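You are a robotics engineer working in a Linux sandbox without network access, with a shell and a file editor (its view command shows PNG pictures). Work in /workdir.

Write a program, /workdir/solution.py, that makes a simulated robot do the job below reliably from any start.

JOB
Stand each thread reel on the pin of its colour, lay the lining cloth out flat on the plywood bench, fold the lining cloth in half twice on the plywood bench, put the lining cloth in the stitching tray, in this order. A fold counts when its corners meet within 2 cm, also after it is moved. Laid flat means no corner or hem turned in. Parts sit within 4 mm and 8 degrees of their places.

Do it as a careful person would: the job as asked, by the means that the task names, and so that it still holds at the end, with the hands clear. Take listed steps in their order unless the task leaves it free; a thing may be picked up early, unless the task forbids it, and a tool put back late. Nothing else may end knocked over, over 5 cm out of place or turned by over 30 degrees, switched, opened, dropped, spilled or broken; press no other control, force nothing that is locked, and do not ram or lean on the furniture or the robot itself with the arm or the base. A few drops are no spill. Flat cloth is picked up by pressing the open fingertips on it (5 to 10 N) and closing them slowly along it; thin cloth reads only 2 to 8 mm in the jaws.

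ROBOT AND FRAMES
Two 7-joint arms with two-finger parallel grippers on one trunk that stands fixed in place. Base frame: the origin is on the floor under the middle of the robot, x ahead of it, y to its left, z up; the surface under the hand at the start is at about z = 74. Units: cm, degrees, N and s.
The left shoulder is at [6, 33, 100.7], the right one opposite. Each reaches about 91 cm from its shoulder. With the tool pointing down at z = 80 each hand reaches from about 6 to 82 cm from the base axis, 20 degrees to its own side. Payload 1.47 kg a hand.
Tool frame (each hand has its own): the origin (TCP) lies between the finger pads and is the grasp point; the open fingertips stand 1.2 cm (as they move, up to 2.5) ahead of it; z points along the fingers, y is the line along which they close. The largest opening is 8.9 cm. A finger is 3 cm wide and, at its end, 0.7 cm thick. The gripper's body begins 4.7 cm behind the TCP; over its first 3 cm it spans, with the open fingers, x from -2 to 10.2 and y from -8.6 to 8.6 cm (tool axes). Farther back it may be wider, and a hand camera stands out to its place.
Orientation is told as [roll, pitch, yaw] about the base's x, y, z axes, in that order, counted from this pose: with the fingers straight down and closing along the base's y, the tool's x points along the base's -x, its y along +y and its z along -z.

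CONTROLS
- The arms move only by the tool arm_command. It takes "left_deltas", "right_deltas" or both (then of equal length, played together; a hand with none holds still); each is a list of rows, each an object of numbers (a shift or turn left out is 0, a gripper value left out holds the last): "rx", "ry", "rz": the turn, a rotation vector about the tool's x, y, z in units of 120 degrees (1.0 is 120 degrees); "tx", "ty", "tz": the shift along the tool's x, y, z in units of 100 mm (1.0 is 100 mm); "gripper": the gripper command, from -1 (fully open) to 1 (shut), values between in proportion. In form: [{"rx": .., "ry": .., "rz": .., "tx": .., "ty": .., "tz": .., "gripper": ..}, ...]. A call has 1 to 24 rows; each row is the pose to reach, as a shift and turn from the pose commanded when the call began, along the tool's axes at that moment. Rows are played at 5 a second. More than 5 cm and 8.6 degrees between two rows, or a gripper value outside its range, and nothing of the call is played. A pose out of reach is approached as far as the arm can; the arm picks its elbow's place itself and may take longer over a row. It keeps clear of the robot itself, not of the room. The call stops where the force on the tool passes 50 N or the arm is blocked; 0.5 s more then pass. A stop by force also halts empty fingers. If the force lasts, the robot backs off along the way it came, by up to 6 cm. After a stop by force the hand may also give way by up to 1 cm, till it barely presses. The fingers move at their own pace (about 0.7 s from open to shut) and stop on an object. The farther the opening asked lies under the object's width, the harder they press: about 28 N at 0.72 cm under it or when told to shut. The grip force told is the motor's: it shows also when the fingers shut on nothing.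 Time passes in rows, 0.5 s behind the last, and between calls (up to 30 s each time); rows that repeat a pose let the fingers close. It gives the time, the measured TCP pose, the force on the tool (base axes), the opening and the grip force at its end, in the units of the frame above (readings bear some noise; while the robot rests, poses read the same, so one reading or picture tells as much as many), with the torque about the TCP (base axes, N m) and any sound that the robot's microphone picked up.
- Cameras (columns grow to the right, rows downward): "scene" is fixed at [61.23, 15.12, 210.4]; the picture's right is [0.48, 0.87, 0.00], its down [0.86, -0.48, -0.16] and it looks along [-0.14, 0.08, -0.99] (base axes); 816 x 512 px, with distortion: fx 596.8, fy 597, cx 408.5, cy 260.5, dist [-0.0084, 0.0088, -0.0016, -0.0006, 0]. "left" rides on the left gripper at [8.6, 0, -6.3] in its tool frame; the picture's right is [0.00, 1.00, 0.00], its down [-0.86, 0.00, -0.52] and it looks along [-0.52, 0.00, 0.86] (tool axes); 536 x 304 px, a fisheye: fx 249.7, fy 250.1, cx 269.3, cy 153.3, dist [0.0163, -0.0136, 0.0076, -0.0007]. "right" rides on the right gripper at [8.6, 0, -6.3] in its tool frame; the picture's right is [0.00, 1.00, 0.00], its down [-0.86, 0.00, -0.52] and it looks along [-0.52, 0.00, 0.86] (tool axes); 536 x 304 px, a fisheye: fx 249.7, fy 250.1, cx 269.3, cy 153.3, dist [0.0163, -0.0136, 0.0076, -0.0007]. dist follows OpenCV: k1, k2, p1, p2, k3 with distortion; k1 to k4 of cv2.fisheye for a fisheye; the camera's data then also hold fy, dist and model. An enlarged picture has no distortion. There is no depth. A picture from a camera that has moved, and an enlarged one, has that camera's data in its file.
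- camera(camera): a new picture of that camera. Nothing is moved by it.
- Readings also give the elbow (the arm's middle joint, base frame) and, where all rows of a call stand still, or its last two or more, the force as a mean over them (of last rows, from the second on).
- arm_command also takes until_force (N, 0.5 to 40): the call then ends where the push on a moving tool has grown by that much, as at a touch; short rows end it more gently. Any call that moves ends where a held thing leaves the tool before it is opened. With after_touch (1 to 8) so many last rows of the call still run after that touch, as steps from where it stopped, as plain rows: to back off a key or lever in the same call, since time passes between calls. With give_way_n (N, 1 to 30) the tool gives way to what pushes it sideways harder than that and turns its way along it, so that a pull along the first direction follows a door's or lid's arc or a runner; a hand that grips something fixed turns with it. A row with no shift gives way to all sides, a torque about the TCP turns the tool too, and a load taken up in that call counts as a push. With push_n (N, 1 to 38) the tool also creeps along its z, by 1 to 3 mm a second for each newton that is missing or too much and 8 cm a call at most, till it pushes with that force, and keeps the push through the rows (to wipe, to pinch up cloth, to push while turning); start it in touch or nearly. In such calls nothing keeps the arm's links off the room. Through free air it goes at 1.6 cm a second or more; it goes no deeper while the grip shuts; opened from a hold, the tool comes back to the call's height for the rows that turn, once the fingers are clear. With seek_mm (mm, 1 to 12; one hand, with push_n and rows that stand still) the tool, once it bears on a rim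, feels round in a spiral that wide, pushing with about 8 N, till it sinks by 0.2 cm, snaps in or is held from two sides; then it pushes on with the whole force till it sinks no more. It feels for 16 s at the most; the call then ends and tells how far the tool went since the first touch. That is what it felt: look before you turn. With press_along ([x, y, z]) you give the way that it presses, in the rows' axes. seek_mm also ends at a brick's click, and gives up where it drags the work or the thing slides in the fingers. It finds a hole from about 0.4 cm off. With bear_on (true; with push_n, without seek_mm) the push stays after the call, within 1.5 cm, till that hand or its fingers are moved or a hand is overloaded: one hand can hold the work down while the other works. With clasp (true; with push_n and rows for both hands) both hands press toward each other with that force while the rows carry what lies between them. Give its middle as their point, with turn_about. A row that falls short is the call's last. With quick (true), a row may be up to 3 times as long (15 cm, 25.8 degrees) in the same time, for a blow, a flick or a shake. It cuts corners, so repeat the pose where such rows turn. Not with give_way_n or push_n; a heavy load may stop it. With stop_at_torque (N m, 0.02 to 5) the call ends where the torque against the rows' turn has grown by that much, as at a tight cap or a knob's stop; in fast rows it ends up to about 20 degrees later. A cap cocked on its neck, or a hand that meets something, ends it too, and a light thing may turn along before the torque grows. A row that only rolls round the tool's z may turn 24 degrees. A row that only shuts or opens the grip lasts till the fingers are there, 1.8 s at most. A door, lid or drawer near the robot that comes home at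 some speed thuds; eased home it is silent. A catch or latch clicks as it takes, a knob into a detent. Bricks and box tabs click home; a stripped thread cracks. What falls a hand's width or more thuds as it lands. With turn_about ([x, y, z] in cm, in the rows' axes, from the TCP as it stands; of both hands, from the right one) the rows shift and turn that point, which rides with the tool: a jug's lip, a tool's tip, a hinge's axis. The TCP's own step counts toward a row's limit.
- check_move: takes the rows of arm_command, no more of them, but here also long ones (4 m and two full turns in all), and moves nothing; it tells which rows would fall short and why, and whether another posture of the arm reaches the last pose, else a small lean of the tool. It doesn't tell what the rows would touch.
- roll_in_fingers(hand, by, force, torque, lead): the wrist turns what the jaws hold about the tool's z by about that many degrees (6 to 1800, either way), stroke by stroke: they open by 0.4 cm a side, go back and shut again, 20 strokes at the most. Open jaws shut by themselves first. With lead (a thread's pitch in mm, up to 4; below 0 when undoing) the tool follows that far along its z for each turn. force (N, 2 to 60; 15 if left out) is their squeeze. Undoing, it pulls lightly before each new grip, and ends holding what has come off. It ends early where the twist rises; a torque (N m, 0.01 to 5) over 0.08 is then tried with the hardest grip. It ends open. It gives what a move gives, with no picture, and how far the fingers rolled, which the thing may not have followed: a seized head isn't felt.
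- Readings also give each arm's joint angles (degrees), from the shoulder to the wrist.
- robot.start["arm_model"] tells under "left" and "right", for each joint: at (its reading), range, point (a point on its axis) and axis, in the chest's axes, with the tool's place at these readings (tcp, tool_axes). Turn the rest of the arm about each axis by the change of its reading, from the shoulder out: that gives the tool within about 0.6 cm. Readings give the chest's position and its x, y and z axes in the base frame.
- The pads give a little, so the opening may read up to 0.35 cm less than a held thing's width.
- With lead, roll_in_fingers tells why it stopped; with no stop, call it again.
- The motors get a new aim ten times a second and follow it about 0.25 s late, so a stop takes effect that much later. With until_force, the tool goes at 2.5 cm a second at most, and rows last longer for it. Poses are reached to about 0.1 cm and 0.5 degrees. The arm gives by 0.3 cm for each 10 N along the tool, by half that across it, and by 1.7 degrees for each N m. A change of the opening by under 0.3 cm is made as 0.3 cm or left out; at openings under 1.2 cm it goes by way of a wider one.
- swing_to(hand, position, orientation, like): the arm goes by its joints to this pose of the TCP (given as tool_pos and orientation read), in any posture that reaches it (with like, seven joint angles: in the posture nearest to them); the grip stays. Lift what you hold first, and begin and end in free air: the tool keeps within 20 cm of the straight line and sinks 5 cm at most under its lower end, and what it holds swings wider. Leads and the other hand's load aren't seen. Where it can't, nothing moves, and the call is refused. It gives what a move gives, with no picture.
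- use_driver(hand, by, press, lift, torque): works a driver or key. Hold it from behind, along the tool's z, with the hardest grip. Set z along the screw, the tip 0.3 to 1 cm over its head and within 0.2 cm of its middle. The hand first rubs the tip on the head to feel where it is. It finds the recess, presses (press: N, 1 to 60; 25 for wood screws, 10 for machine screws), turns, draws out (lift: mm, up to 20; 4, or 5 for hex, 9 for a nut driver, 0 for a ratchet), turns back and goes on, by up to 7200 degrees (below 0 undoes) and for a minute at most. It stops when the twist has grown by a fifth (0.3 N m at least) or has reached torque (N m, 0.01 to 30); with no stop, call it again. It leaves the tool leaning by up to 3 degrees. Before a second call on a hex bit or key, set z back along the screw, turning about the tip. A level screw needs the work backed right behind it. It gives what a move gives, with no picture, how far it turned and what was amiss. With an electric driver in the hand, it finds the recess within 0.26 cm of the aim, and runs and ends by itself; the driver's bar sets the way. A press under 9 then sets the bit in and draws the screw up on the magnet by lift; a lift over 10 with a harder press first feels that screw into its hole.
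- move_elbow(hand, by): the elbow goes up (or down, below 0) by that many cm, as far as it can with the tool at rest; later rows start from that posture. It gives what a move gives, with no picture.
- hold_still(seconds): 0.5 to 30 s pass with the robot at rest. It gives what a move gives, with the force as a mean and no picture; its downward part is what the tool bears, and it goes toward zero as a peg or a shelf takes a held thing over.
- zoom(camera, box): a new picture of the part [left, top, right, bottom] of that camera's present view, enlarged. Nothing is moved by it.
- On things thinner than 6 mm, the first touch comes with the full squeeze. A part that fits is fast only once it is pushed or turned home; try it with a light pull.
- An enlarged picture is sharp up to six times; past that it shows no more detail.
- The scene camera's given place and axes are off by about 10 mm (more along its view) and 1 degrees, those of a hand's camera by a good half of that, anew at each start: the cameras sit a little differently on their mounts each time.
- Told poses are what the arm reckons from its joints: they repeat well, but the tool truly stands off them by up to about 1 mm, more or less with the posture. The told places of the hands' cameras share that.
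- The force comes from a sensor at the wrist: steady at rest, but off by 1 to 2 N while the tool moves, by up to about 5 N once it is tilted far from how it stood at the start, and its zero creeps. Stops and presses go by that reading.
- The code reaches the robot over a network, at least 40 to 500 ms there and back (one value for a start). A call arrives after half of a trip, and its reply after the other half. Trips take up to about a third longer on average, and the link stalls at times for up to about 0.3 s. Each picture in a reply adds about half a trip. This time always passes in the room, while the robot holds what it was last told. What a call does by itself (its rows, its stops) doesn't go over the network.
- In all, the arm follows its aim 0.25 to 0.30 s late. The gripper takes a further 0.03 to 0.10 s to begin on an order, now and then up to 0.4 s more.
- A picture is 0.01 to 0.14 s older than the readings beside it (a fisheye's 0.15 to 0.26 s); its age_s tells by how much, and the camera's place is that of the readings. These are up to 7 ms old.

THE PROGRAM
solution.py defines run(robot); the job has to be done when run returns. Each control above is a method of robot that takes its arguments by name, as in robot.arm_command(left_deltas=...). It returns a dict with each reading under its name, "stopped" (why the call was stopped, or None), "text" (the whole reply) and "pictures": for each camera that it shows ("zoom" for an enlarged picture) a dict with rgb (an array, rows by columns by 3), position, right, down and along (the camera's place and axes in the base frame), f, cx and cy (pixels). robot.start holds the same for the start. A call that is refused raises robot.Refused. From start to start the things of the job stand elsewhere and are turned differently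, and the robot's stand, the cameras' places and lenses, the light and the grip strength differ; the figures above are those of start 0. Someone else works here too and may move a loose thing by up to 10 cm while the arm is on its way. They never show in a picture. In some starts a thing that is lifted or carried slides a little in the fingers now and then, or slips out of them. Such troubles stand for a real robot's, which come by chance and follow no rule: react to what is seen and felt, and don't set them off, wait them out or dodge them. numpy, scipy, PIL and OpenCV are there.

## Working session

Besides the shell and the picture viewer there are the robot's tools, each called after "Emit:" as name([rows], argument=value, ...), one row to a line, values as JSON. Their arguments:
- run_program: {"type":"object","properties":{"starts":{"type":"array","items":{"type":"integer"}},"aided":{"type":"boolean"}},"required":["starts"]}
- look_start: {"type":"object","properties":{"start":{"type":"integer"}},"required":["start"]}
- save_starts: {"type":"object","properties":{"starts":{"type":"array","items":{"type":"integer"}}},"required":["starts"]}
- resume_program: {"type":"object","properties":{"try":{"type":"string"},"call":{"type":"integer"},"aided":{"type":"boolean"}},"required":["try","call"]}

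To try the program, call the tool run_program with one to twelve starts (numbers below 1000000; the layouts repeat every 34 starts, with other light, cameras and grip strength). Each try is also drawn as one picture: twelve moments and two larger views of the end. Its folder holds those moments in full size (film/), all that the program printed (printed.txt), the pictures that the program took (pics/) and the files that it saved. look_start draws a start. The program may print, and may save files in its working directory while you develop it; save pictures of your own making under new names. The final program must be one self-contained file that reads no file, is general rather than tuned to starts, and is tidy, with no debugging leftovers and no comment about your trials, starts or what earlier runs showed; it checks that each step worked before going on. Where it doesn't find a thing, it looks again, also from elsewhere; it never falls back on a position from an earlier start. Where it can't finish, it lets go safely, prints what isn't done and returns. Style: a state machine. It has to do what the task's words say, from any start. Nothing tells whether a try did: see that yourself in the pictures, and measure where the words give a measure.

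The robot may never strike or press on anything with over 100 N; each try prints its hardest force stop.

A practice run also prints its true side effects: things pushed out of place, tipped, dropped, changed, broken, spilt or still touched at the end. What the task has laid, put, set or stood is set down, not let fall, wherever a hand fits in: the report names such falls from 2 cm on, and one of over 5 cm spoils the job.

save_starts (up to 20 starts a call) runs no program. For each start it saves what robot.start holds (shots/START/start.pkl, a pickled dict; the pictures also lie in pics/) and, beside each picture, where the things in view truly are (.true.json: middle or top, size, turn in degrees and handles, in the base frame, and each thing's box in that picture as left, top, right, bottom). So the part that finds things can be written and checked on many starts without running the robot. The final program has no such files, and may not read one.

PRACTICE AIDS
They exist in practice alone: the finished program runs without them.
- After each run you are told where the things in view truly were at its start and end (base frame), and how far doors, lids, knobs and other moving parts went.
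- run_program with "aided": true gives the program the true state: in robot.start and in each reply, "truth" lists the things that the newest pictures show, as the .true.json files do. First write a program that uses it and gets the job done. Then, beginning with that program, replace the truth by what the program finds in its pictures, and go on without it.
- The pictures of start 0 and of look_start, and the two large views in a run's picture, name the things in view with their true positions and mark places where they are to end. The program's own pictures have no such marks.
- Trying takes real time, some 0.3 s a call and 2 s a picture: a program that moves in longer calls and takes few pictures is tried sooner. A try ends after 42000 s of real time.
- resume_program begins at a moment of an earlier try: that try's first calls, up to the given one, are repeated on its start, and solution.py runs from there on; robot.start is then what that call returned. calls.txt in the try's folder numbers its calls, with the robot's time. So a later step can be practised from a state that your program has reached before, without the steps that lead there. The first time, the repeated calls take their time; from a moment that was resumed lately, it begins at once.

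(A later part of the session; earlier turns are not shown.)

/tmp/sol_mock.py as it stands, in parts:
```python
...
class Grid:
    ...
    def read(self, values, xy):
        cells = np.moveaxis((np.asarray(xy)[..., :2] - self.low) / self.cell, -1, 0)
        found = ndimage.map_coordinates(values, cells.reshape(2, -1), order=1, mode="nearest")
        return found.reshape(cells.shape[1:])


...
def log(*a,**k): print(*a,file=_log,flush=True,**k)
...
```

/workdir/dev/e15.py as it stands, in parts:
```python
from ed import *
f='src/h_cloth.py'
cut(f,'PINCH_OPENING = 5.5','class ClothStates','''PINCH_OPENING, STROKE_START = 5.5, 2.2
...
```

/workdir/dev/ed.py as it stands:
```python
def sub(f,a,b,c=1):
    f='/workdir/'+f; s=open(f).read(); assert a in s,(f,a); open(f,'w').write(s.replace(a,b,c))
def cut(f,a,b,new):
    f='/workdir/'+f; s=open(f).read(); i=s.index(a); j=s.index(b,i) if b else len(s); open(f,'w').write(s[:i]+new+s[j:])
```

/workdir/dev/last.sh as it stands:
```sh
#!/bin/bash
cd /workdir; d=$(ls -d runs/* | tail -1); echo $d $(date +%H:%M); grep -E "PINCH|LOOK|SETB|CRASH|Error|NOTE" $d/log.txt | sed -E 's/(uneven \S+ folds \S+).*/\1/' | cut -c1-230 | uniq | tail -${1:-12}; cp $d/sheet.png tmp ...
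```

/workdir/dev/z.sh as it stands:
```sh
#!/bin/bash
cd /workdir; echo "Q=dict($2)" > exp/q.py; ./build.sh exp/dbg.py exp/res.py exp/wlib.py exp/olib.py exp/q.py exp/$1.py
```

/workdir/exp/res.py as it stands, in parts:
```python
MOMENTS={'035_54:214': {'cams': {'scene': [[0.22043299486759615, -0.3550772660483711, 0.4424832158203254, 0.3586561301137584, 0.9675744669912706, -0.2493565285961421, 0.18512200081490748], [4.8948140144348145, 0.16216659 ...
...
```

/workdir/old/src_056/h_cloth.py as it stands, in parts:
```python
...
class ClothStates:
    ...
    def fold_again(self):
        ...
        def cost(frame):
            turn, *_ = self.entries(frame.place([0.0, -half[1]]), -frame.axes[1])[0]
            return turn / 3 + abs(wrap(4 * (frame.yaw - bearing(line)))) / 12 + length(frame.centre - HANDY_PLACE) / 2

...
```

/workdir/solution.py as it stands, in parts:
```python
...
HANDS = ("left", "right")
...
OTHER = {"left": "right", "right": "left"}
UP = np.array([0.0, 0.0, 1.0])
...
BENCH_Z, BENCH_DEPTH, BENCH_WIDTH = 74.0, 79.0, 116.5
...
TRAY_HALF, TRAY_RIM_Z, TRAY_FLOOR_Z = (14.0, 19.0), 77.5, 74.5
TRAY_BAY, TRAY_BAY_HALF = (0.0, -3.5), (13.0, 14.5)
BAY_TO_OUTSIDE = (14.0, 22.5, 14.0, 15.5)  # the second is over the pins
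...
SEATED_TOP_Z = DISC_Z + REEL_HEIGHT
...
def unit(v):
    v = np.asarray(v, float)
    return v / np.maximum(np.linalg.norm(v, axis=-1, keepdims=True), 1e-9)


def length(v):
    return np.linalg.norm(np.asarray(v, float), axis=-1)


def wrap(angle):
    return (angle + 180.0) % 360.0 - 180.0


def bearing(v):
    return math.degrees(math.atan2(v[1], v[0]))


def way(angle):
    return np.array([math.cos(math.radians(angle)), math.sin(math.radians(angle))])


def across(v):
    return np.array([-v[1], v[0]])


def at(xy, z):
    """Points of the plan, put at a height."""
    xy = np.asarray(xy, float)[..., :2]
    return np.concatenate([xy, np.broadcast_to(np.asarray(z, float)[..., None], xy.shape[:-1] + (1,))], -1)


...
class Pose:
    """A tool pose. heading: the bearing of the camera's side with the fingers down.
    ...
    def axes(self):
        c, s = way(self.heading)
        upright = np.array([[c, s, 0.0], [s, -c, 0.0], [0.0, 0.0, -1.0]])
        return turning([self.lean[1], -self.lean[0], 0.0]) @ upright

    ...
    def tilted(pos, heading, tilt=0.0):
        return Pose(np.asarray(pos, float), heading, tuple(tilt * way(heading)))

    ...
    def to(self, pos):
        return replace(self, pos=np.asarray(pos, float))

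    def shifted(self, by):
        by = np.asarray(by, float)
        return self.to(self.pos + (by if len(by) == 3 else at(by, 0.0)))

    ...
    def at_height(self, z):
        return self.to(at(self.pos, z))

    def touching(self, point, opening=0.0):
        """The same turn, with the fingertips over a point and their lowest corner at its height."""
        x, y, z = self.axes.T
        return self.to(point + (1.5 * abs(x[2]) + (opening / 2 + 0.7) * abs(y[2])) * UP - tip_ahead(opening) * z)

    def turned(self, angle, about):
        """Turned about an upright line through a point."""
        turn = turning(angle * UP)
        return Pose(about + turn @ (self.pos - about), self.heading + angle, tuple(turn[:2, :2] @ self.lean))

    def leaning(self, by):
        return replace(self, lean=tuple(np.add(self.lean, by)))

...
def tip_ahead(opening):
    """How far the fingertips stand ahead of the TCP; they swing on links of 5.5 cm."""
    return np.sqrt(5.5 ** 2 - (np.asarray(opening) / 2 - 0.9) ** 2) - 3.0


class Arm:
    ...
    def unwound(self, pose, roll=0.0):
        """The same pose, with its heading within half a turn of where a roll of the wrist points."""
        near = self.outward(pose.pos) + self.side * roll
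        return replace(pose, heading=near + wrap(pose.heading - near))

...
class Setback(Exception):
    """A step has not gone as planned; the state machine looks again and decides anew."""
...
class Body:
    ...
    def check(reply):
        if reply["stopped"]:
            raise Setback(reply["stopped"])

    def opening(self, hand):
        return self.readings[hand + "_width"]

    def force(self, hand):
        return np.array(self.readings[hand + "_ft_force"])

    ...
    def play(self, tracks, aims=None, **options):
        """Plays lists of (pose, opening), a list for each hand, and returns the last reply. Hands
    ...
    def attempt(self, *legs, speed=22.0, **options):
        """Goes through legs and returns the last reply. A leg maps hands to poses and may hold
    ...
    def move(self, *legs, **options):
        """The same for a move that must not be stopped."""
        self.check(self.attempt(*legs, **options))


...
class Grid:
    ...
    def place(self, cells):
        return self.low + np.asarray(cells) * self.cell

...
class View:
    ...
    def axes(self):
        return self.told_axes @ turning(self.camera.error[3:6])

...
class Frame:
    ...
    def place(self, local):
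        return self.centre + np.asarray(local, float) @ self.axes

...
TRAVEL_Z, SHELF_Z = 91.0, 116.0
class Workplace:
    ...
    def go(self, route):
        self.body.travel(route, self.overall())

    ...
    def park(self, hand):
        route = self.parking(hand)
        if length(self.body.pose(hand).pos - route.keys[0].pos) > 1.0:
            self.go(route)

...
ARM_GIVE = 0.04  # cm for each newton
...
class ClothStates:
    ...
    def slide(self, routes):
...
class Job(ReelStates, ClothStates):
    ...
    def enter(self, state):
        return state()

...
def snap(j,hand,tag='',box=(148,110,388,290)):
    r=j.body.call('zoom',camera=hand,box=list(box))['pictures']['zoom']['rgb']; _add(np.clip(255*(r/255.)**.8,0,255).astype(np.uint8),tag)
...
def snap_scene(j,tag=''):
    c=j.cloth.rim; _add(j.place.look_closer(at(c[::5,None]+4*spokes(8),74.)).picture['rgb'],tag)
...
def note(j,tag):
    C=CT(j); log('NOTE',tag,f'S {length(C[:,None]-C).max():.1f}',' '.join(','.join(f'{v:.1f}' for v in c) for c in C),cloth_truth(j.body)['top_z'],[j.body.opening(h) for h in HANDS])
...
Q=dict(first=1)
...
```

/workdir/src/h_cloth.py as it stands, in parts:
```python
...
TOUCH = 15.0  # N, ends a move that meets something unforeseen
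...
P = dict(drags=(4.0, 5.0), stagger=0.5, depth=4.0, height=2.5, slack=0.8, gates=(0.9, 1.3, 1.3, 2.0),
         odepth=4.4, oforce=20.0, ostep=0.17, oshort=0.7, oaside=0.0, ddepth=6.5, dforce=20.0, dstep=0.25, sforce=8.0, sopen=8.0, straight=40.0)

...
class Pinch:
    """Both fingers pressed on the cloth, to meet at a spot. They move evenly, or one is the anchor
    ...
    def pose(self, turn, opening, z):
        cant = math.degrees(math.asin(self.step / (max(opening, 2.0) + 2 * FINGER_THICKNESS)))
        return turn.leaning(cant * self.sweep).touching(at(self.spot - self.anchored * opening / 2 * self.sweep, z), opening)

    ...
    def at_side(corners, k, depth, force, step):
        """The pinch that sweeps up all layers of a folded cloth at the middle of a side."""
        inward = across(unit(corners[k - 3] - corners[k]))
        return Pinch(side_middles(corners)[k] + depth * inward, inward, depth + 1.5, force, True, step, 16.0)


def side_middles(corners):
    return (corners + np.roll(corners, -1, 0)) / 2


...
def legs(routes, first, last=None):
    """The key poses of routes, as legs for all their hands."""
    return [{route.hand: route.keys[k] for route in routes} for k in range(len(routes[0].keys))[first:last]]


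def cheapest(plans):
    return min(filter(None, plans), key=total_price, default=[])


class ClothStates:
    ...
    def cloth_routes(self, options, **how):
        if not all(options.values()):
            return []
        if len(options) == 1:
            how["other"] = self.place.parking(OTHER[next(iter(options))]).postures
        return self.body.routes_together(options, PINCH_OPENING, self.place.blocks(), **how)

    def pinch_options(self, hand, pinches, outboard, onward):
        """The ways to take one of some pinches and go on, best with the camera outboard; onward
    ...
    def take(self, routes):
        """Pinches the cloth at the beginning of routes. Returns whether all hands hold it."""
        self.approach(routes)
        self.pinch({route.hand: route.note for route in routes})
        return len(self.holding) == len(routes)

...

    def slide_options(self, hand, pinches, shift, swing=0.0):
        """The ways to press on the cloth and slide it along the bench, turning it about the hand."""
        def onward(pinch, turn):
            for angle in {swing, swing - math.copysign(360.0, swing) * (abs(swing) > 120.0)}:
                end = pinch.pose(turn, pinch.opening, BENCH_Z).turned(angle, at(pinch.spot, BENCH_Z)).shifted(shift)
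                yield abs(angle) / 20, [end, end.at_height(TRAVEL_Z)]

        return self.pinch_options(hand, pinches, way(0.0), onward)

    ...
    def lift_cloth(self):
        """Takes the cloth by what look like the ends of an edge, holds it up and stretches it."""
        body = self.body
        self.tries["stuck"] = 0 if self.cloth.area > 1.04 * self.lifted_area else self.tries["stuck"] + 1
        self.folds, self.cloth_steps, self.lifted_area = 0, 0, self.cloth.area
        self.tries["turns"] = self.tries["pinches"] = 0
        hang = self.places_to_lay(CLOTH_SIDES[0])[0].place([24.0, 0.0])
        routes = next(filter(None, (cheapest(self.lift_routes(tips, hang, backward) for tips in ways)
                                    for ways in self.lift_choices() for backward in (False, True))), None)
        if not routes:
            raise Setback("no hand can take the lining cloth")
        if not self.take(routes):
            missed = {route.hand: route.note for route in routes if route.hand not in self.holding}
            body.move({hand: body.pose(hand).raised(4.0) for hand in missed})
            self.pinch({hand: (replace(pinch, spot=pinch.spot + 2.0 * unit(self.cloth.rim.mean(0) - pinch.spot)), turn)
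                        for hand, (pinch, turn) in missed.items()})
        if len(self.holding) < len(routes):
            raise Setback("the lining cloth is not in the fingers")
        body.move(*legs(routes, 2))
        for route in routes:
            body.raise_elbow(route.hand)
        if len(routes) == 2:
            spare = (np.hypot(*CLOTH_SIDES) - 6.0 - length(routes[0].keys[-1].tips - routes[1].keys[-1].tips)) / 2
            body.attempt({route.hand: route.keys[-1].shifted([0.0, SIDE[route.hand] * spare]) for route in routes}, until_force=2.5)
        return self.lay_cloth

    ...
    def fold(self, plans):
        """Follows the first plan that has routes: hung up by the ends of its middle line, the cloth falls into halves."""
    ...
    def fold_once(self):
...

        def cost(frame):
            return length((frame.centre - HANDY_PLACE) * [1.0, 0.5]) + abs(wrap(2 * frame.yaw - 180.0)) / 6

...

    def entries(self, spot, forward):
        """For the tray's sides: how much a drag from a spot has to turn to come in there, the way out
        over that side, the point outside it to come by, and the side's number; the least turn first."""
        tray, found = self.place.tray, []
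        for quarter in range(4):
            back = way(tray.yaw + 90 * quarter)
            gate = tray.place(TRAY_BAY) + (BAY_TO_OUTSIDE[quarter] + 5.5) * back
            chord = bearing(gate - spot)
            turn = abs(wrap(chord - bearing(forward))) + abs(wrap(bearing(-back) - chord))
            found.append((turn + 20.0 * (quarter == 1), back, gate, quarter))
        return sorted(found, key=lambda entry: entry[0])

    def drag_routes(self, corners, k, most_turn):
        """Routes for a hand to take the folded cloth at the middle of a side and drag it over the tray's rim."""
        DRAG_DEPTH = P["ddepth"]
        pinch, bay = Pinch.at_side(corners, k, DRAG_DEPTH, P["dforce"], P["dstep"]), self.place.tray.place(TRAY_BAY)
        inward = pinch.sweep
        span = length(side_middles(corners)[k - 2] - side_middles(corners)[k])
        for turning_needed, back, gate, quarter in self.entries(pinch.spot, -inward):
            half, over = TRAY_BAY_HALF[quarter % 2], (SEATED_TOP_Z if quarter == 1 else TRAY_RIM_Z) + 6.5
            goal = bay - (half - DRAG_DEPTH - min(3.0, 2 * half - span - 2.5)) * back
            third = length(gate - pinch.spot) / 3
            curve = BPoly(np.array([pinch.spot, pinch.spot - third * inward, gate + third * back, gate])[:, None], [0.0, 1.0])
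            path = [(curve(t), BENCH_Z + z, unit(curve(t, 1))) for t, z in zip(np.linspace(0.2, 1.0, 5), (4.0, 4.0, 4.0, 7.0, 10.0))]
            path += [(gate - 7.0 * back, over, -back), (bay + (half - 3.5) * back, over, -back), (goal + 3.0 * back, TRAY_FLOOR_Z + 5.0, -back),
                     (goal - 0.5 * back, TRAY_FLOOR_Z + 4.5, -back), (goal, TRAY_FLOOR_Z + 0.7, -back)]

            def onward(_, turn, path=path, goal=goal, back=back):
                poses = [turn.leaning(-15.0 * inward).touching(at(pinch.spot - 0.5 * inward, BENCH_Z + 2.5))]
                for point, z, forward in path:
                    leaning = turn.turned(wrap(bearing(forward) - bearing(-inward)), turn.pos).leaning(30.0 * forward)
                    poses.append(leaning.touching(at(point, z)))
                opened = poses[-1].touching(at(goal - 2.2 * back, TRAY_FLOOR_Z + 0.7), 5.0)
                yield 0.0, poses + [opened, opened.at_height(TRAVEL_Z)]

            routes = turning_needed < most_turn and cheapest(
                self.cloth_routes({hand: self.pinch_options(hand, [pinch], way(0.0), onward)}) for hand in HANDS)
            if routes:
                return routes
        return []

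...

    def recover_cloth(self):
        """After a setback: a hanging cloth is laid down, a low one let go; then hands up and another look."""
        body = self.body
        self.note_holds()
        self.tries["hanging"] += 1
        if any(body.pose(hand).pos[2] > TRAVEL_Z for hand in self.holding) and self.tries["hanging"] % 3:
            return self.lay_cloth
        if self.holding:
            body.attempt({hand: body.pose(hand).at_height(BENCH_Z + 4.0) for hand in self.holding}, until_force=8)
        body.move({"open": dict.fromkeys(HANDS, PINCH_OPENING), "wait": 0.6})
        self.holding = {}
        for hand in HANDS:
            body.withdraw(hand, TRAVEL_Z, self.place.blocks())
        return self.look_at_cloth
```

View /workdir/tmp/a.png

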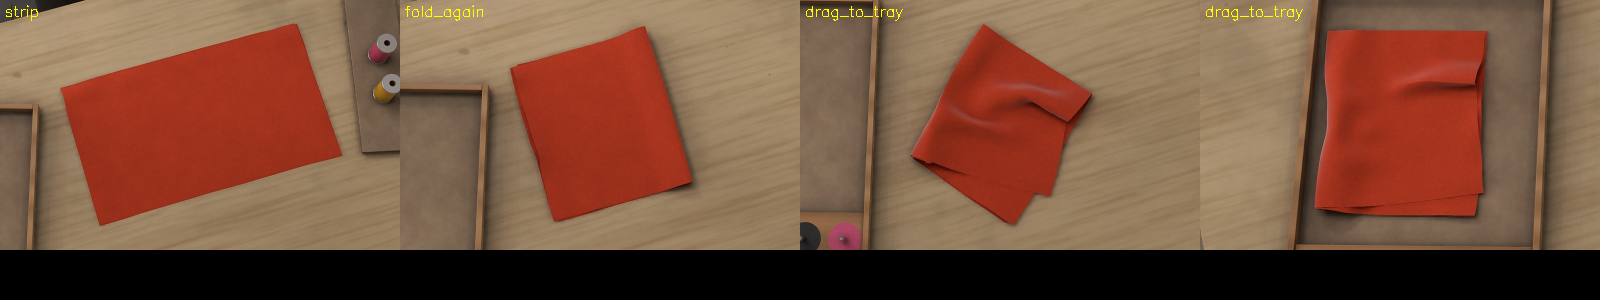

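```bash
cd /workdir && cat dev/crimp.py | cut -c1-260; python dev/crimp.py 2>&1 | cut -c1-220 | head -50
```

```text
import sys,re,glob,numpy as np
np.set_printoptions(precision=1,suppress=True,linewidth=200)
for run in sys.argv[1].split(','):
  for d in sorted(glob.glob(f'/workdir/runs/{run}_start*'),key=lambda d:int(d.split('start')[-1])):
    st=None; C=None; hist=[]; cur=[]
    for l in open(d+'/log.txt'):
        if l.startswith('STATE'):
            st=l.split()[1]
            if cur: hist.append('+'.join(cur)); cur=[]
        if l.startswith('  LOOK'):
            m=re.search(r'#(\d+) area (\d+) sides (.*) uneven (\S+) folds (\S+) stuck \d+ (.*)',l); t=eval(m[6]); sides=m[3]
            if t: C=np.array(t[1])
        if l.startswith('  PINCH') and C is not None:
            m=re.search(r'spot \[(.*?)\] in (\S+) .* w (\S+)',l); p=np.array(m[1].split(),float); D=np.linalg.norm(C[:,:2]-p,axis=1)
            if st=='lift_cloth': cur.append(str(D.argmin()) if D.min()<7 else '?')
            elif st=='fold_over': print(run,d.split('start')[-1],' '.join(hist[-6:]),'| F2 end',sorted(np.argsort(D)[:2]),'in',m[2],'w',m[3],sides,C[np.argsort(D)[:2]].tolist())
            elif st in('fold_hanging','fold_once'): cur=['F1']
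Traceback (most recent call last):
  File "/workdir/dev/crimp.py", line 3, in <module>
    for run in sys.argv[1].split(','):
               ~~~~~~~~^^^
IndexError: list index out of range
```

```bash
cd /workdir && cat > dev/ends.py <<'EOF'
import sys,re,glob,numpy as np
np.set_printoptions(precision=1,suppress=True,linewidth=200)
for d in sorted(glob.glob('/workdir/runs/0*_start*')):
    try: L=open(d+'/log.txt').read().split('\n')
    except: continue
    st=None; C=None
    for n,l in enumerate(L):
        if l.startswith('STATE'): st=l.split()[1]
        if l.startswith('  LOOK'):
            m=re.search(r'stuck \d+ (.*)',l)
            try: t=eval(m[1])
            except: t=None
            if t: C=np.array(t[1])
        if l.startswith('  PINCH') and C is not None and st in('fold_over','fold_again') and 'ridge True' not in l:
            m=re.search(r'spot \[(.*?)\] in (\S+) .* w (\S+)',l); p=np.array(m[1].split(),float); D=np.linalg.norm(C[:,:2]-p,axis=1)
            a=np.radians(float(m[2])); u=np.array([np.cos(a),np.sin(a)]); v=np.array([-u[1],u[0]]); e=sorted(np.argsort(D)[:2])
            R=(C[e][:,:2]-p)@np.array([u,v]).T
            # height while carried tells which were lifted
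            zs=[np.array([float(c.split(',')[2]) for c in x.split()[1:5]])[e] for x in L[n:n+14] if x.startswith('      C ')]
            print(d[14:],l.split()[1][0],'end',[int(k) for k in e],'in',m[2],'w',m[3],'u',R[:,0],'v',R[:,1],'z',C[e][:,2],'then z',*zs[:3], re.search(r'h-?\d+ lean \[.*?\]',l)[0])
EOF
python dev/ends.py | cut -c1-220
```

```text
032_start44 l end [0, 3] in 91 w 0.67 u [-4.2 -4.3] v [10.5 10.4] z [74.1 75. ] then z [74.5 75.6] [74.5 77. ] [75.3 76.3] h1 lean [0. 0.]
032_start50 l end [0, 3] in 89 w 0.65 u [-4.7 -4.2] v [ 7.7 10.9] z [74.1 75.1] then z [74.8 77.6] [75.  77.7] [76.  76.3] h-1 lean [ 0. -0.]
032_start54 l end [0, 1] in 80 w 0.45 u [-4.6 -3.7] v [-8.8 -8.8] z [74.4 74.4] then z [77.2 80.3] [74.6 77.8] [75.2 77.1] h-10 lean [ 0. -0.]
033_start44 l end [1, 2] in 91 w 0.25 u [-4.1 -4.4] v [10.6 10.5] z [74.1 74.2] then z [75.3 76.5] [75.8 77.2] [75.8 75.9] h1 lean [0. 0.]
033_start54 l end [0, 1] in 82 w 0.38 u [-4.4 -3.5] v [9.2 9.2] z [74.1 74.2] then z h-8 lean [ 0. -0.]
033_start65 l end [1, 2] in 102 w 0.23 u [-2.4 -4.4] v [10.7  8.9] z [74.1 74.2] then z [74.2 77.6] [74.1 76.2] [74.2 75.6] h12 lean [0. 0.]
035_start37 l end [1, 2] in 99 w 0.23 u [-4.2 -4.2] v [11. 11.] z [74.1 74.2] then z [74.5 76.2] [74.7 76.1] [74.5 76.1] h9 lean [0. 0.]
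035_start42 l end [1, 2] in 91 w 0.19 u [-4.2 -4.5] v [10.7 10.7] z [74.1 74.1] then z [74.1 79. ] [74.1 76.4] [74.1 75.9] h1 lean [0. 0.]
035_start42 l end [0, 3] in 92 w 0.41 u [-4.4 -3.1] v [10.4 10.1] z [74.1 74.2] then z [75.9 77.2] [74.5 76. ] [77.1 76.7] h2 lean [0. 0.]
035_start46 l end [1, 2] in 90 w 0.29 u [-4.3 -4.5] v [10.6 10.3] z [74.1 75. ] then z [74.8 78.5] [75.2 78.8] [75.2 78.3] h0 lean [0. 0.]
035_start54 l end [1, 2] in 90 w 0.19 u [-4.4 -4.5] v [10.8 10.7] z [74.1 74.1] then z [77.  77.5] [77.5 76. ] [75.6 77. ] h0 lean [0. 0.]
035_start60 l end [1, 2] in 91 w 0.23 u [-3.9 -4.3] v [10.8 11. ] z [74.1 74.1] then z [74.8 77.8] [74.3 77.1] [75.  76.5] h1 lean [0. 0.]
035_start65 l end [2, 3] in 92 w 0.56 u [-4.5 -4.2] v [9.  8.9] z [74.1 74.3] then z [75.5 76.5] [74.5 75. ] [77.5 77.2] h2 lean [-7. -0.]
035_start77 l end [2, 3] in 90 w 0.65 u [-4.  -4.5] v [8.4 9. ] z [74.1 74.1] then z [75.4 76.1] [74.5 74.7] [76.2 77.2] h0 lean [0. 0.]
035_start93 l end [2, 3] in 91 w 0.65 u [-4.4 -4.3] v [8.9 9. ] z [74.1 74.1] then z [75.7 76. ] [74.5 74.5] [77.2 76.9] h1 lean [0. 0.]
038_start54 r end [1, 2] in 90 w 0.19 u [-4.  -4.1] v [2.  1.9] z [74.1 74.1] then z [75.5 77.6] [77.4 74.7] [77.4 76.1] h180 lean [16.  0.]
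038_start54 l end [1, 2] in 90 w 0.19 u [-4.1 -4.2] v [19.7 19.6] z [74.1 74.1] then z [75.5 77.6] [77.4 74.7] [77.4 76.1] h0 lean [0. 0.]
042_start54 r end [1, 2] in 90 w 0.26 u [-4.  -4.1] v [2.  1.9] z [74.1 74.1] then z [74.1 77.5] [74.3 74.7] [74.5 74.6] h180 lean [7. 0.]
042_start54 l end [1, 2] in 90 w 0.26 u [-4.1 -4.2] v [19.7 19.6] z [74.1 74.1] then z [74.1 77.5] [74.3 74.7] [74.5 74.6] h0 lean [0. 0.]
043_start54 l end [1, 2] in 90 w 0.29 u [-4.5 -4.6] v [10.8 10.7] z [74.1 74.1] then z [75.2 74.3] [75.2 74.7] [75.1 76.3] h0 lean [0. 0.]
044_start54 r end [1, 2] in 90 w 0.19 u [-4.  -4.1] v [2.5 2.4] z [74.1 74.1] then z [74.2 77.2] [76.7 74.6] [76.9 75.3] h180 lean [-0. -0.]
044_start54 l end [1, 2] in 90 w 0.38 u [-4.1 -4.2] v [19.7 19.6] z [74.1 74.1] then z [74.2 77.2] [76.7 74.6] [76.9 75.3] h0 lean [-7. -0.]
046_start54 r end [1, 2] in 90 w 0.19 u [-4.  -4.1] v [2.5 2.4] z [74.1 74.1] then z [74.1 84.1] [75.4 77.4] [75.8 74.7] h180 lean [-0. -0.]
046_start54 l end [1, 2] in 90 w 0.38 u [-4.1 -4.2] v [19.7 19.6] z [74.1 74.1] then z [74.1 84.1] [75.4 77.4] [75.8 74.7] h0 lean [-7. -0.]
065_start54 l end [0, 3] in -91 w 0.45 u [-4.3 -3.9] v [-10.7 -10.8] z [74.1 74.1] then z [75.  76.3] [74.5 77.4] [74.8 77.8] h-1 lean [ 0. -0.]
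```

```bash
cd /workdir && ls runs/065_start54; sed -n '1,3p;212,240p' runs/065_start54/calls.txt | cut -c1-150; cat dev/mkres.py | cut -c1-250; grep -n "LOOK\|#1[4-7] " runs/065_start54/log.txt | cut -c1-150
```

```text
calib.json
calls.txt
film
film.png
joints.jsonl
log.txt
pics
printed.txt
sheet.png
solution.py
1 3.1 s swing_to
2 3.2 s camera
3 5.5 s swing_to
212 483.2 s swing_to
213 483.2 s camera
214 483.5 s zoom
215 484.6 s hold_still
216 484.6 s camera
217 484.7 s camera
218 484.7 s camera
219 485.1 s camera
220 485.2 s zoom
221 485.3 s zoom
222 487.8 s swing_to
223 489.6 s arm_command
224 492.3 s arm_command
225 493.5 s arm_command
226 494.3 s arm_command
227 498.1 s arm_command
228 501.9 s arm_command
229 503.9 s arm_command
230 505.9 s arm_command
231 508.1 s arm_command
232 510.1 s swing_to
233 510.2 s camera
234 510.3 s zoom
235 510.4 s zoom
236 514.6 s swing_to
237 516.5 s arm_command
238 519.1 s arm_command
239 520.4 s arm_command
240 525.8 s arm_command
"""mkres.py run:call ... -> exp/res.py with the calibrations of those moments"""
import sys,json
M={}
for a in sys.argv[1:]:
    run,n=a.split(':'); D='/workdir/runs/'+run.replace('_','_start')
    J={j['n']:j for j in map(json.loads,open(D+'/joints.jsonl'))}
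    t=[float(l.split()[1]) for l in open(D+'/calls.txt') if l.split()[0]==n][0]
    M[a]=dict(json.load(open(D+'/calib.json')),t=t-1)
open('/workdir/exp/res.py','w').write('\nMOMENTS='+repr(M)+'''
class _Proxy:
    def __init__(s,r,start): s._r,s.start=r,start
    def __getattr__(s,k): return getattr(s._r,k)
def resumed(robot):
    st=dict(robot.start); st.update(robot.hold_still(seconds=.5)); pics={}
    for c in('left','right','scene'):
        r=robot.camera(camera=c); pics[c]=r['pictures'][c]
    st['pictures']=pics; st['truth']=r.get('truth',[])
    name=min(MOMENTS,key=lambda k:abs(MOMENTS[k]['t']+2-st['time_s'])); M=MOMENTS[name]; log('MOMENT',name,st['time_s'])
    global find_bench,_t0
    _t0=_time.time()
    fb=find_bench; find_bench=lambda v:np.array(M['corner'])
    j=Job(_Proxy(robot,st)); p=j.place; find_bench=fb
    for c,(e,w) in M['cams'].items(): p.cameras[c].error=np.array(e); p.cameras[c].wood=np.array(w,np.float32)
    p.doubt=0.; p.tray=Frame(np.array(M['tray'][:2]),M['tray'][2]); p.board=M['board'] and Frame(np.array(M['board'][:2]),M['board'][2])
    for t in truth(j.body,'stitching tray'):
        if 'centre' in t and length(np.array(t['centre'][:2])-p.tray.centre)>1.5: log('TRAY MOVED',t)
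    for c,t in zip(COLOURS,truth(j.body,'thread reel')):
        if t['centre'][2]>78.5: p.seated=set(COLOURS)
        else: p.standing[c]=np.array(t['centre'])+[0,0,2.8]
    _json.dump({k:v for k,v in M.items() if k!='t'},open('calib.json','w'))
    j.begin_cloth(); _cloth[0]=1
    return name,j
def CT(j): return np.array(cloth_truth(j.body)['own_corners'])
def run(robot):
    try: experiment(*resumed(robot))
    except _Watchdog: print('WATCHDOG')
    except Exception: log('CRASH',_tb.format_exc()); print(_tb.format_exc()[-600:])
''')
5:  LOOK #2 area 825 sides [37.82 21.77 37.41 21.72] uneven 0.3 folds 1 stuck 0 (0.51, [[37.5, 29.1, 74.1], [37.3, -8.7, 74.1], [37.4, -8.8, 74.1], [3
30:  #14 [510.1s real 64 cpu 1] swing  L [31.9  48.04 95.08] h15 l[ 0. -0.] w3.01 F[ 0.7 -0.4  0.4] T[ 0.1  -0.08  0.02] dq 61 off 1.3
31:  #15 camera scene
32:  #16 zoom scene
33:  LOOK #16 area 416 sides [19.27 21.48 18.64 21.98] uneven 0.3 folds 2 stuck 0 (0.26, [[37.6, -8.9, 74.8], [37.2, -8.1, 74.1], [37.3, -8.2, 74.1], 
35:  #17 zoom scene
55:  LOOK #28 area 403 sides [21.62 18.6  21.64 18.91] uneven 1.7 folds 2 stuck 0 (0.26, [[73.2, 2.8, 74.2], [74.7, -4.2, 74.1], [74.8, -4.1, 74.1], [
85:  LOOK #43 area 397 sides [21.22 18.27 21.7  18.34] uneven 0.6 folds 3 stuck 0 (0.25, [[60.6, -26.1, 75.0], [62.8, -28.0, 74.7], [62.8, -27.9, 74.8
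```

```bash
cd /workdir && python - <<'EOF'
import sys; sys.path.insert(0,'dev')
from ed import *
f='src/h_cloth.py'
cut(f,'    def entries(self, spot, forward):','    def recover_cloth(self):','''    def entries(self, spot, forward):
        """For the tray's sides: how much a drag from a spot has to turn to come in there, the way out
        over that side, the point outside it to come by, and the side's number; the least turn first."""
        tray, found = self.place.tray, []
        for quarter in range(4):
            back = way(tray.yaw + 90 * quarter)
            gate = tray.place(TRAY_BAY) + (BAY_TO_OUTSIDE[quarter] + 5.5) * back
            chord = bearing(gate - spot)
            turn = abs(wrap(chord - bearing(forward))) + abs(wrap(bearing(-back) - chord))
            found.append((turn + 20.0 * (quarter == 1), back, gate, quarter))
        return sorted(found, key=lambda entry: entry[0])

    def tray_routes(self, pinch, span, entry, hung):
        """Routes for a hand to bring the folded cloth to a side of the tray, dragged or hanging, and to draw it over the rim."""
        _, back, gate, quarter = entry
        inward, depth, bay = pinch.sweep, pinch.opening - 1.5, self.place.tray.place(TRAY_BAY)
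        half, over = TRAY_BAY_HALF[quarter % 2], (SEATED_TOP_Z if quarter == 1 else TRAY_RIM_Z) + 6.5
        goal = bay - (half - depth - min(3.0, 2 * half - span - 2.5)) * back
        if hung:
            hang = span - depth + 1.5
            path = [(pinch.spot - 3.0 * inward, BENCH_Z + hang, -inward, 0.0), (pinch.spot - 3.0 * inward, SEATED_TOP_Z + hang, -inward, 0.0),
                    (gate - 2.0 * back, SEATED_TOP_Z + hang, -back, 0.0), (gate - 2.0 * back, BENCH_Z + hang + 0.5, -back, 10.0)]
        else:
            third = length(gate - pinch.spot) / 3
            curve = BPoly(np.array([pinch.spot, pinch.spot - third * inward, gate + third * back, gate])[:, None], [0.0, 1.0])
            path = [(curve(t), BENCH_Z + z, unit(curve(t, 1)), 30.0) for t, z in zip(np.linspace(0.2, 1.0, 5), (4.0, 4.0, 4.0, 7.0, 10.0))]
        path += [(point, z, -back, P["dlean"]) for point, z in ((gate - (7.0 + 2.0 * hung) * back, over + P["dhigh"]), (bay + (half - 3.5 - 2.0 * hung) * back, over + P["dhigh"]), (goal + 3.0 * back, TRAY_FLOOR_Z + 5.0),
                                                          (goal - 0.5 * back, TRAY_FLOOR_Z + 4.5), (goal, TRAY_FLOOR_Z + 0.7))]

        def onward(_, turn):
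            swings = [wrap(bearing(forward) - bearing(-inward)) for _, _, forward, _ in path]
            for other_way in range(1 + hung):
                poses = [turn.leaning(-15.0 * inward).touching(at(pinch.spot - 0.5 * inward, BENCH_Z + 2.5))]
                for (point, z, forward, lean), swing in zip(path, swings):
                    swing -= 360.0 * np.sign(round(swing)) * other_way
                    poses.append(Pose(turn.pos, turn.heading + swing, tuple(lean * forward)).touching(at(point, z)))
                opened = poses[-1].touching(at(goal - 2.2 * back, TRAY_FLOOR_Z + 0.7), 5.0)
                yield abs(swing) / 20, poses + [opened, opened.at_height(TRAVEL_Z)]

        return cheapest(self.cloth_routes({hand: self.pinch_options(hand, [pinch], way(0.0), onward)}) for hand in HANDS)

    def drag_to_tray(self):
        """Takes the folded cloth by its last fold. It is dragged if that faces the tray, else carried hanging."""
        corners = self.cloth.corners
        middles = side_middles(corners)
        k = int(np.argmax(middles @ self.crease))
        pinch = Pinch.at_side(corners, k, P["ddepth"], P["dforce"], P["dstep"])
        entries = self.entries(pinch.spot, -pinch.sweep)
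        ways = [(entry, False) for entry in entries if entry[0] < P["straight"]]
        ways += [(entry, True) for entry in sorted(entries, key=lambda entry: length(entry[2] - pinch.spot) + 25.0 * (entry[3] == 1))]
        routes = next(filter(None, (self.tray_routes(pinch, length(middles[k - 2] - middles[k]), *how) for how in ways)), None)
        if not routes:
            return self.lift_cloth
        if not self.take(routes):
            raise Setback("the lining cloth is not in the fingers")
        up, *along, down, opened, _ = legs(routes, 2)
        self.body.move({**up, "speed": 6.0}, *along, speed=9.0)
        self.body.move(down, until_force=TOUCH)
        self.release(down, opened, 5.0)
        return self.look_at_cloth

''')
sub(f,'''        def cost(frame):
            turn, *_''','''        def cost(frame):
            turn, *_''') if 'turn, *_' in open(f).read() else None
sub(f,'sforce=8.0, sopen=8.0, straight=40.0','dlean=30.0, dhigh=0.0, straight=70.0')
sub(f,'self.tries["turns"] = self.tries["pinches"] = 0','self.tries["pinches"] = 0')
sub(f,'''    def slide_options(self, hand, pinches, shift, swing=0.0):
        """The ways to press on the cloth and slide it along the bench, turning it about the hand."""
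        def onward(pinch, turn):
            for angle in {swing, swing - math.copysign(360.0, swing) * (abs(swing) > 120.0)}:
                end = pinch.pose(turn, pinch.opening, BENCH_Z).turned(angle, at(pinch.spot, BENCH_Z)).shifted(shift)
                yield abs(angle) / 20, [end, end.at_height(TRAVEL_Z)]
''','''    def slide_options(self, hand, pinches, shift):
        """The ways to press on the cloth and slide it along the bench."""
        def onward(pinch, turn):
            end = pinch.pose(turn, pinch.opening, BENCH_Z).shifted(shift)
            yield 0.0, [end, end.at_height(TRAVEL_Z)]
''')
s=open('exp/res.py').read()
s=s.replace('class _Proxy:',"MOMENTS['065_54:235']=dict(MOMENTS['035_54:214'],t=509.4)\nclass _Proxy:",1); open('exp/res.py','w').write(s)
EOF
cat > exp/v2.py <<'EOF'
def look(j,tag):
    nxt=j.enter(j.look_at_cloth); note(j,tag); snap_scene(j,tag); return nxt
def experiment(name,j):
    import os
    j.folds=2; j.place.seated=set(); j.crease=way(90.); P['gates']=(.9,2.,3.,3.)
    V=Q['V']; v=V[int(_time.time()*1000)%len(V)] if isinstance(V,list) else V
    P.update(v); log('NOTE',v,os.getcwd())
    pinch=j.pinch
    def pinched(g):
        pinch(g); h=next(iter(g)); snap(j,h,f'w{j.body.opening(h)}'); note(j,'pinched')
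    j.pinch=pinched
    release=j.release
    def released(down,*a):
        h=next(iter(down)); snap(j,h,'down'); note(j,'down'); release(down,*a)
    j.release=released
    nxt=look(j,'packet'); j.enter(nxt); look(j,'tray')
EOF
dev/z.sh v2 "V=dict(ddepth=6.5)" && python -c "import ast;ast.parse(open('/workdir/solution.py').read())"
```

```text
(no output)
```

Emit:
resume_program(try="065_start54", call=235, aided=true)

```text
start 54: the program ran to its end; ended at 551 s after 26 calls; force stops 0; side effects: none; picture: runs/066_start54/film.png
truly, at the start (base frame, cm): stitching tray middle [53.5, -31.5, 76.7], turned -107.0 degrees; thread reel middle [48.2, 25.4, 76.8], turned 66.0 degrees; thread reel middle [65.4, 40.9, 76.8], turned 28.0 degrees; thread reel middle [46.1, 39.0, 77.7], turned -103.0 degrees; thread reel middle [52.1, 37.6, 77.7], turned -103.0 degrees; thread reel middle [55.7, 26.3, 76.8], turned 60.0 degrees; lining cloth middle [50.4, 6.6, 76.1], its own corners [[56.4, 12.8, 74.1], [61.0, 2.3, 74.1], [47.2, -4.9, 74.1], [38.3, 17.3, 74.1]], 28% lying open; plywood bench top [64.5, 0.7, 74.0], turned -90.0 degrees; stitching tray top [50.1, -30.4, 74.5], turned -107.0 degrees; reel board middle [46.1, 39.0, 74.4], turned -103.0 degrees
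truly, at the end (base frame, cm): stitching tray middle [53.5, -31.5, 76.7], turned -107.0 degrees; thread reel middle [55.7, 44.8, 76.8], turned 81.0 degrees; thread reel middle [65.4, 40.9, 76.8], turned 28.0 degrees; thread reel middle [46.1, 39.0, 77.7], turned -103.0 degrees; thread reel middle [52.1, 37.6, 77.7], turned -103.0 degrees; thread reel middle [51.9, 49.4, 76.8], turned 87.0 degrees; lining cloth middle [50.3, -30.4, 75.8], its own corners [[56.5, -26.2, 75.0], [60.1, -24.4, 74.7], [60.8, -25.6, 74.7], [60.2, -24.7, 76.0]], 21% lying open; plywood bench top [64.5, 0.7, 74.0], turned -90.0 degrees; stitching tray top [50.1, -30.4, 74.5], turned -107.0 degrees; reel board middle [46.1, 39.0, 74.4], turned -103.0 degrees
```

```bash
cd /workdir && dev/last.sh 30; cp $(ls -d runs/* | tail -1)/sheet.png tmp/a.png
```

```text
runs/066_start54 21:57
NOTE {'ddepth': 6.5} /workdir/runs/066_start54
  LOOK #2 area 416 sides [19.28 21.47 18.64 21.98] uneven 0.3 folds 2
NOTE packet S 1.2 37.6,-8.9,74.8 37.2,-8.1,74.1 37.3,-8.2,74.1 37.5,-9.2,74.4 75.8 [3.01, 3.52]
  PINCH right spot [47.98  3.3 ] in -91 ridge False open 8.0 F 20.0 h-1 lean [ 0. -0.] -> w 0.32
NOTE pinched S 1.4 36.2,-6.2,74.5 36.3,-6.4,74.1 36.3,-6.6,74.1 36.3,-7.6,74.4 77.7 [3.01, 0.32]
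NOTE down S 4.3 56.6,-25.8,74.9 60.4,-24.1,74.7 60.9,-25.4,74.7 60.4,-24.5,76.0 79.0 [3.01, 0.29]
  LOOK #21 area 331 sides [21.39 18.41 15.26 17.99] uneven 1.2 folds 2
NOTE tray S 4.4 56.5,-26.2,75.0 60.1,-24.4,74.7 60.8,-25.6,74.7 60.2,-24.7,76.0 79.1 [3.01, 4.96]
```

View /workdir/tmp/a.png

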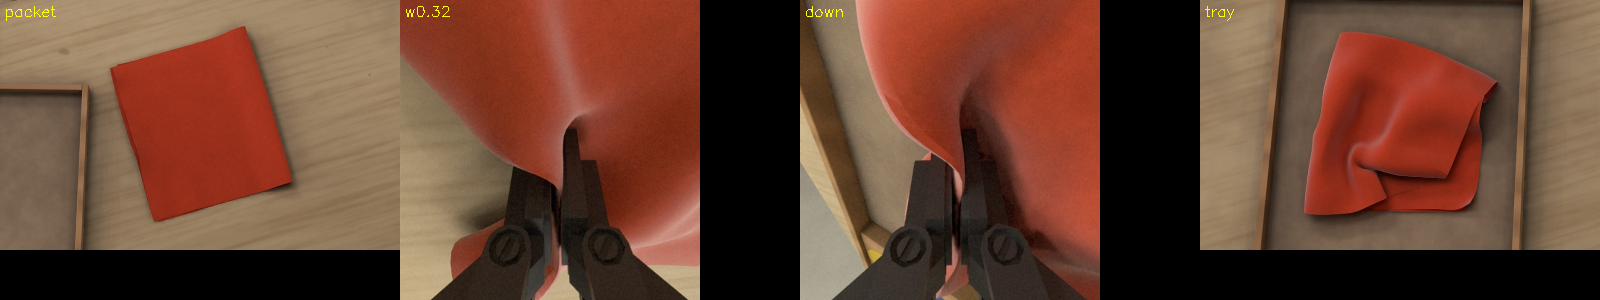

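```bash
cd /workdir && cat > exp/slib.py <<'EOF'

def look(j,tag):
    nxt=j.enter(j.look_at_cloth); note(j,tag); snap_scene(j,tag); return nxt
def about_anchor(turn,anchor,inward,opening,cant):
    pose=turn.leaning(cant*inward); y=pose.axes[:,1]; y=y*np.sign(y[:2]@inward)
    return pose.to(anchor-opening/2*y-tip_ahead(opening)*pose.axes[:,2])
def push(j,over=2.1,force=4.):
    C=j.cloth.corners; M=side_middles(C); k=int(np.argmin(M[:,0])); along=unit(C[k-1]-C[k-2]); inward=unit(M[k-2]-M[k])
    dist=M[k][0]-(j.place.corner[0]-over); gap=1.2
    pinch=Pinch(M[k-2]+(1.5+gap)*inward,along,8.,force,most_tilt=7)
    R=cheapest(j.cloth_routes({h:j.slide_options(h,[pinch],-(dist/inward[0]+gap)*inward)}) for h in HANDS)
    j.slide(R)
def scoop(j,depth=3.6,cant=28.,force=6.,lean=30.,back_cant=0.):
    b=j.body; C=j.cloth.corners; M=side_middles(C); k=int(np.argmin(M[:,0])); u=across(unit(C[k-3]-C[k])); span=length(M[k-2]-M[k])
    A=at(M[k]+depth*u,BENCH_Z+.3); c=math.cos(math.radians(cant)); o0=(depth+.8)*c; o1=(depth-.3)*c
    bay=j.place.tray.place(TRAY_BAY); hang=span-depth+1.5; R=None
    for _,back,gate,quarter in sorted(j.entries(A[:2],-u),key=lambda e:length(e[2]-A[:2])+25*(e[3]==1)):
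        half,over=TRAY_BAY_HALF[quarter%2],(SEATED_TOP_Z if quarter==1 else TRAY_RIM_Z)+6.5
        goal=bay-(half-depth-min(3.,2*half-span-2.5))*back; plans=[]
        path=[(gate-2*back,SEATED_TOP_Z+hang,0.),(gate-2*back,BENCH_Z+hang+.5,10.),(gate-9*back,over+3,lean),(bay+(half-6.5)*back,over+1,lean),(goal+2.5*back,TRAY_FLOOR_Z+4.,lean),(goal,TRAY_FLOOR_Z+1.,lean)]
        for h in HANDS:
            opts=[]
            for side,tilt,other in itertools.product((90,-90),(0,10,-10,20,-20),(0,1)):
                turn=b.arm[h].unwound(Pose.tilted(A,bearing(u)+side,0.)); sw=wrap(bearing(-back)-bearing(-u)); sw-=360*np.sign(sw)*other
                if tilt: continue
                g=about_anchor(turn,A,u,o0,cant); up=about_anchor(turn,A,u,0.,0.)
                keys=[g.shifted([3.,0,0]).at_height(TRAVEL_Z),g.shifted(-3*g.axes[:,2]),g,up,up.shifted(at(1.*u,5.)),up.shifted(at(6*u,hang)),up.shifted(at(8*u,hang+7.))]
                keys+=[Pose(A,turn.heading+sw,tuple(-l*back)).touching(at(p,z)) for p,z,l in path]
                opened=keys[-1].touching(at(goal+0*back,TRAY_FLOOR_Z+1.),3.)
                opts.append((abs(sw)/20,keys+[opened,opened.at_height(TRAVEL_Z)],turn))
            plans.append(j.cloth_routes({h:opts}))
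        R=cheapest(plans)
        if R: break
    if not R: log('NOTE no route'); return
    r,=R; h=r.hand; turn=r.note; K=r.keys; j.place.park(OTHER[h]); j.place.go(r)
    b.move({h:K[1],'open':{h:o0}}); free=b.force(h)[2]; b.move({h:K[2]},speed=4.); log('NOTE push',b.force(h)[2]-free); snap(j,h,'down')
    A2=A-UP*ARM_GIVE*max(force-(b.force(h)[2]-free),-5)
    def rows(a,bb,n,A=A2): return [(about_anchor(turn,A,u,o,cc),o) for o,cc in np.linspace(a,bb,n)]
    t=rows((o0,cant),(o0,cant),2)+rows((o0,cant),(o1,cant),4)+rows((o1,cant),(o1,back_cant),7)
    b.check(b.play({h:t},{h:K[2]})); snap(j,h,f'upright F{b.force(h)[2]-free:.0f}'); note(j,'upright')
    t2=rows((o1,back_cant),(.8,0),7)+rows((.5,0),(0,0),4,A+.2*UP)
    b.check(b.play({h:t2},{h:t[-1][0]})); snap(j,h,f'w{b.opening(h)}'); note(j,'shut'); j.holding={h:None}
    b.attempt({h:K[4],'speed':6.},*[{h:p} for p in K[5:7]],speed=10.); snap(j,h,'hang',(108,40,428,280)); note(j,'hang')
    b.attempt(*[{h:p} for p in K[7:-2]],speed=10.); snap(j,h,'in',(108,40,428,280)); note(j,'in')
    j.release({h:K[-3]},{h:K[-2]},3.)
EOF
sed -i 's#exp/olib.py#exp/slib.py#' dev/z.sh
cat > exp/v3.py <<'EOF'
def experiment(name,j):
    j.folds=2; j.place.seated=set(); j.crease=way(90.); P['gates']=(.9,2.,3.,3.); log('NOTE corner',j.place.corner)
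    look(j,'packet'); push(j); look(j,'pushed'); scoop(j,**Q); look(j,'tray')
EOF
dev/z.sh v3 "" && python -c "import ast;ast.parse(open('/workdir/solution.py').read())"
```

```text
(no output)
```

Emit:
resume_program(try="065_start54", call=235, aided=true)

```text
start 54: the program ran to its end; ended at 566 s after 37 calls; force stops 0; side effects: none; picture: runs/067_start54/film.png
truly, at the start (base frame, cm): stitching tray middle [53.5, -31.5, 76.7], turned -107.0 degrees; thread reel middle [48.2, 25.4, 76.8], turned 66.0 degrees; thread reel middle [65.4, 40.9, 76.8], turned 28.0 degrees; thread reel middle [46.1, 39.0, 77.7], turned -103.0 degrees; thread reel middle [52.1, 37.6, 77.7], turned -103.0 degrees; thread reel middle [55.7, 26.3, 76.8], turned 60.0 degrees; lining cloth middle [50.4, 6.6, 76.1], its own corners [[56.4, 12.8, 74.1], [61.0, 2.3, 74.1], [47.2, -4.9, 74.1], [38.3, 17.3, 74.1]], 28% lying open; plywood bench top [64.5, 0.7, 74.0], turned -90.0 degrees; stitching tray top [50.1, -30.4, 74.5], turned -107.0 degrees; reel board middle [46.1, 39.0, 74.4], turned -103.0 degrees
truly, at the end (base frame, cm): stitching tray middle [53.5, -31.5, 76.7], turned -107.0 degrees; thread reel middle [55.7, 44.8, 76.8], turned 81.0 degrees; thread reel middle [65.4, 40.9, 76.8], turned 28.0 degrees; thread reel middle [46.1, 39.0, 77.7], turned -103.0 degrees; thread reel middle [52.1, 37.6, 77.7], turned -103.0 degrees; thread reel middle [51.9, 49.4, 76.8], turned 87.0 degrees; lining cloth middle [50.0, -29.4, 74.8], its own corners [[55.7, -41.6, 75.0], [54.8, -42.0, 74.7], [55.1, -42.1, 74.7], [56.3, -41.7, 74.9]], 27% lying open; plywood bench top [64.5, 0.7, 74.0], turned -90.0 degrees; stitching tray top [50.1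, -30.4, 74.5], turned -107.0 degrees; reel board middle [46.1, 39.0, 74.4], turned -103.0 degrees
```

```bash
cd /workdir && dev/last.sh 30; cp $(ls -d runs/* | tail -1)/sheet.png tmp/a.png
```

```text
runs/067_start54 22:03
NOTE corner [ 25.  -57.5]
  LOOK #2 area 416 sides [19.28 21.47 18.63 21.98] uneven 0.3 folds 2
NOTE packet S 1.2 37.6,-8.9,74.8 37.2,-8.1,74.1 37.3,-8.2,74.1 37.5,-9.2,74.4 75.8 [3.01, 3.52]
  LOOK #13 area 414 sides [19.2  21.22 18.84 21.81] uneven 0.3 folds 2
NOTE pushed S 1.2 24.7,-9.2,74.5 24.3,-8.4,74.1 24.4,-8.5,74.1 24.6,-9.5,74.4 75.8 [8.03, 3.52]
NOTE push 0.0
NOTE upright S 1.1 24.6,-9.0,75.2 24.3,-8.3,74.8 24.3,-8.4,74.9 24.6,-9.3,75.1 75.9 [8.03, 2.72]
NOTE shut S 1.5 26.5,-8.7,76.3 25.6,-7.9,75.6 25.7,-8.1,75.7 26.3,-9.1,76.1 76.9 [8.03, 0.32]
NOTE hang S 7.2 39.4,-6.9,101.5 32.3,-6.6,101.2 32.2,-6.6,101.8 38.6,-8.0,100.8 102.5 [8.03, 0.32]
NOTE in S 1.6 56.2,-39.5,77.5 55.3,-40.6,76.7 55.5,-40.5,77.4 56.6,-39.9,77.3 78.0 [8.03, 0.32]
  LOOK #32 area 422 sides [19.53 22.18 18.6  21.72] uneven 0.7 folds 3
NOTE tray S 1.5 55.7,-41.6,75.0 54.8,-42.0,74.7 55.1,-42.1,74.7 56.3,-41.7,74.9 76.5 [8.03, 2.94]
```

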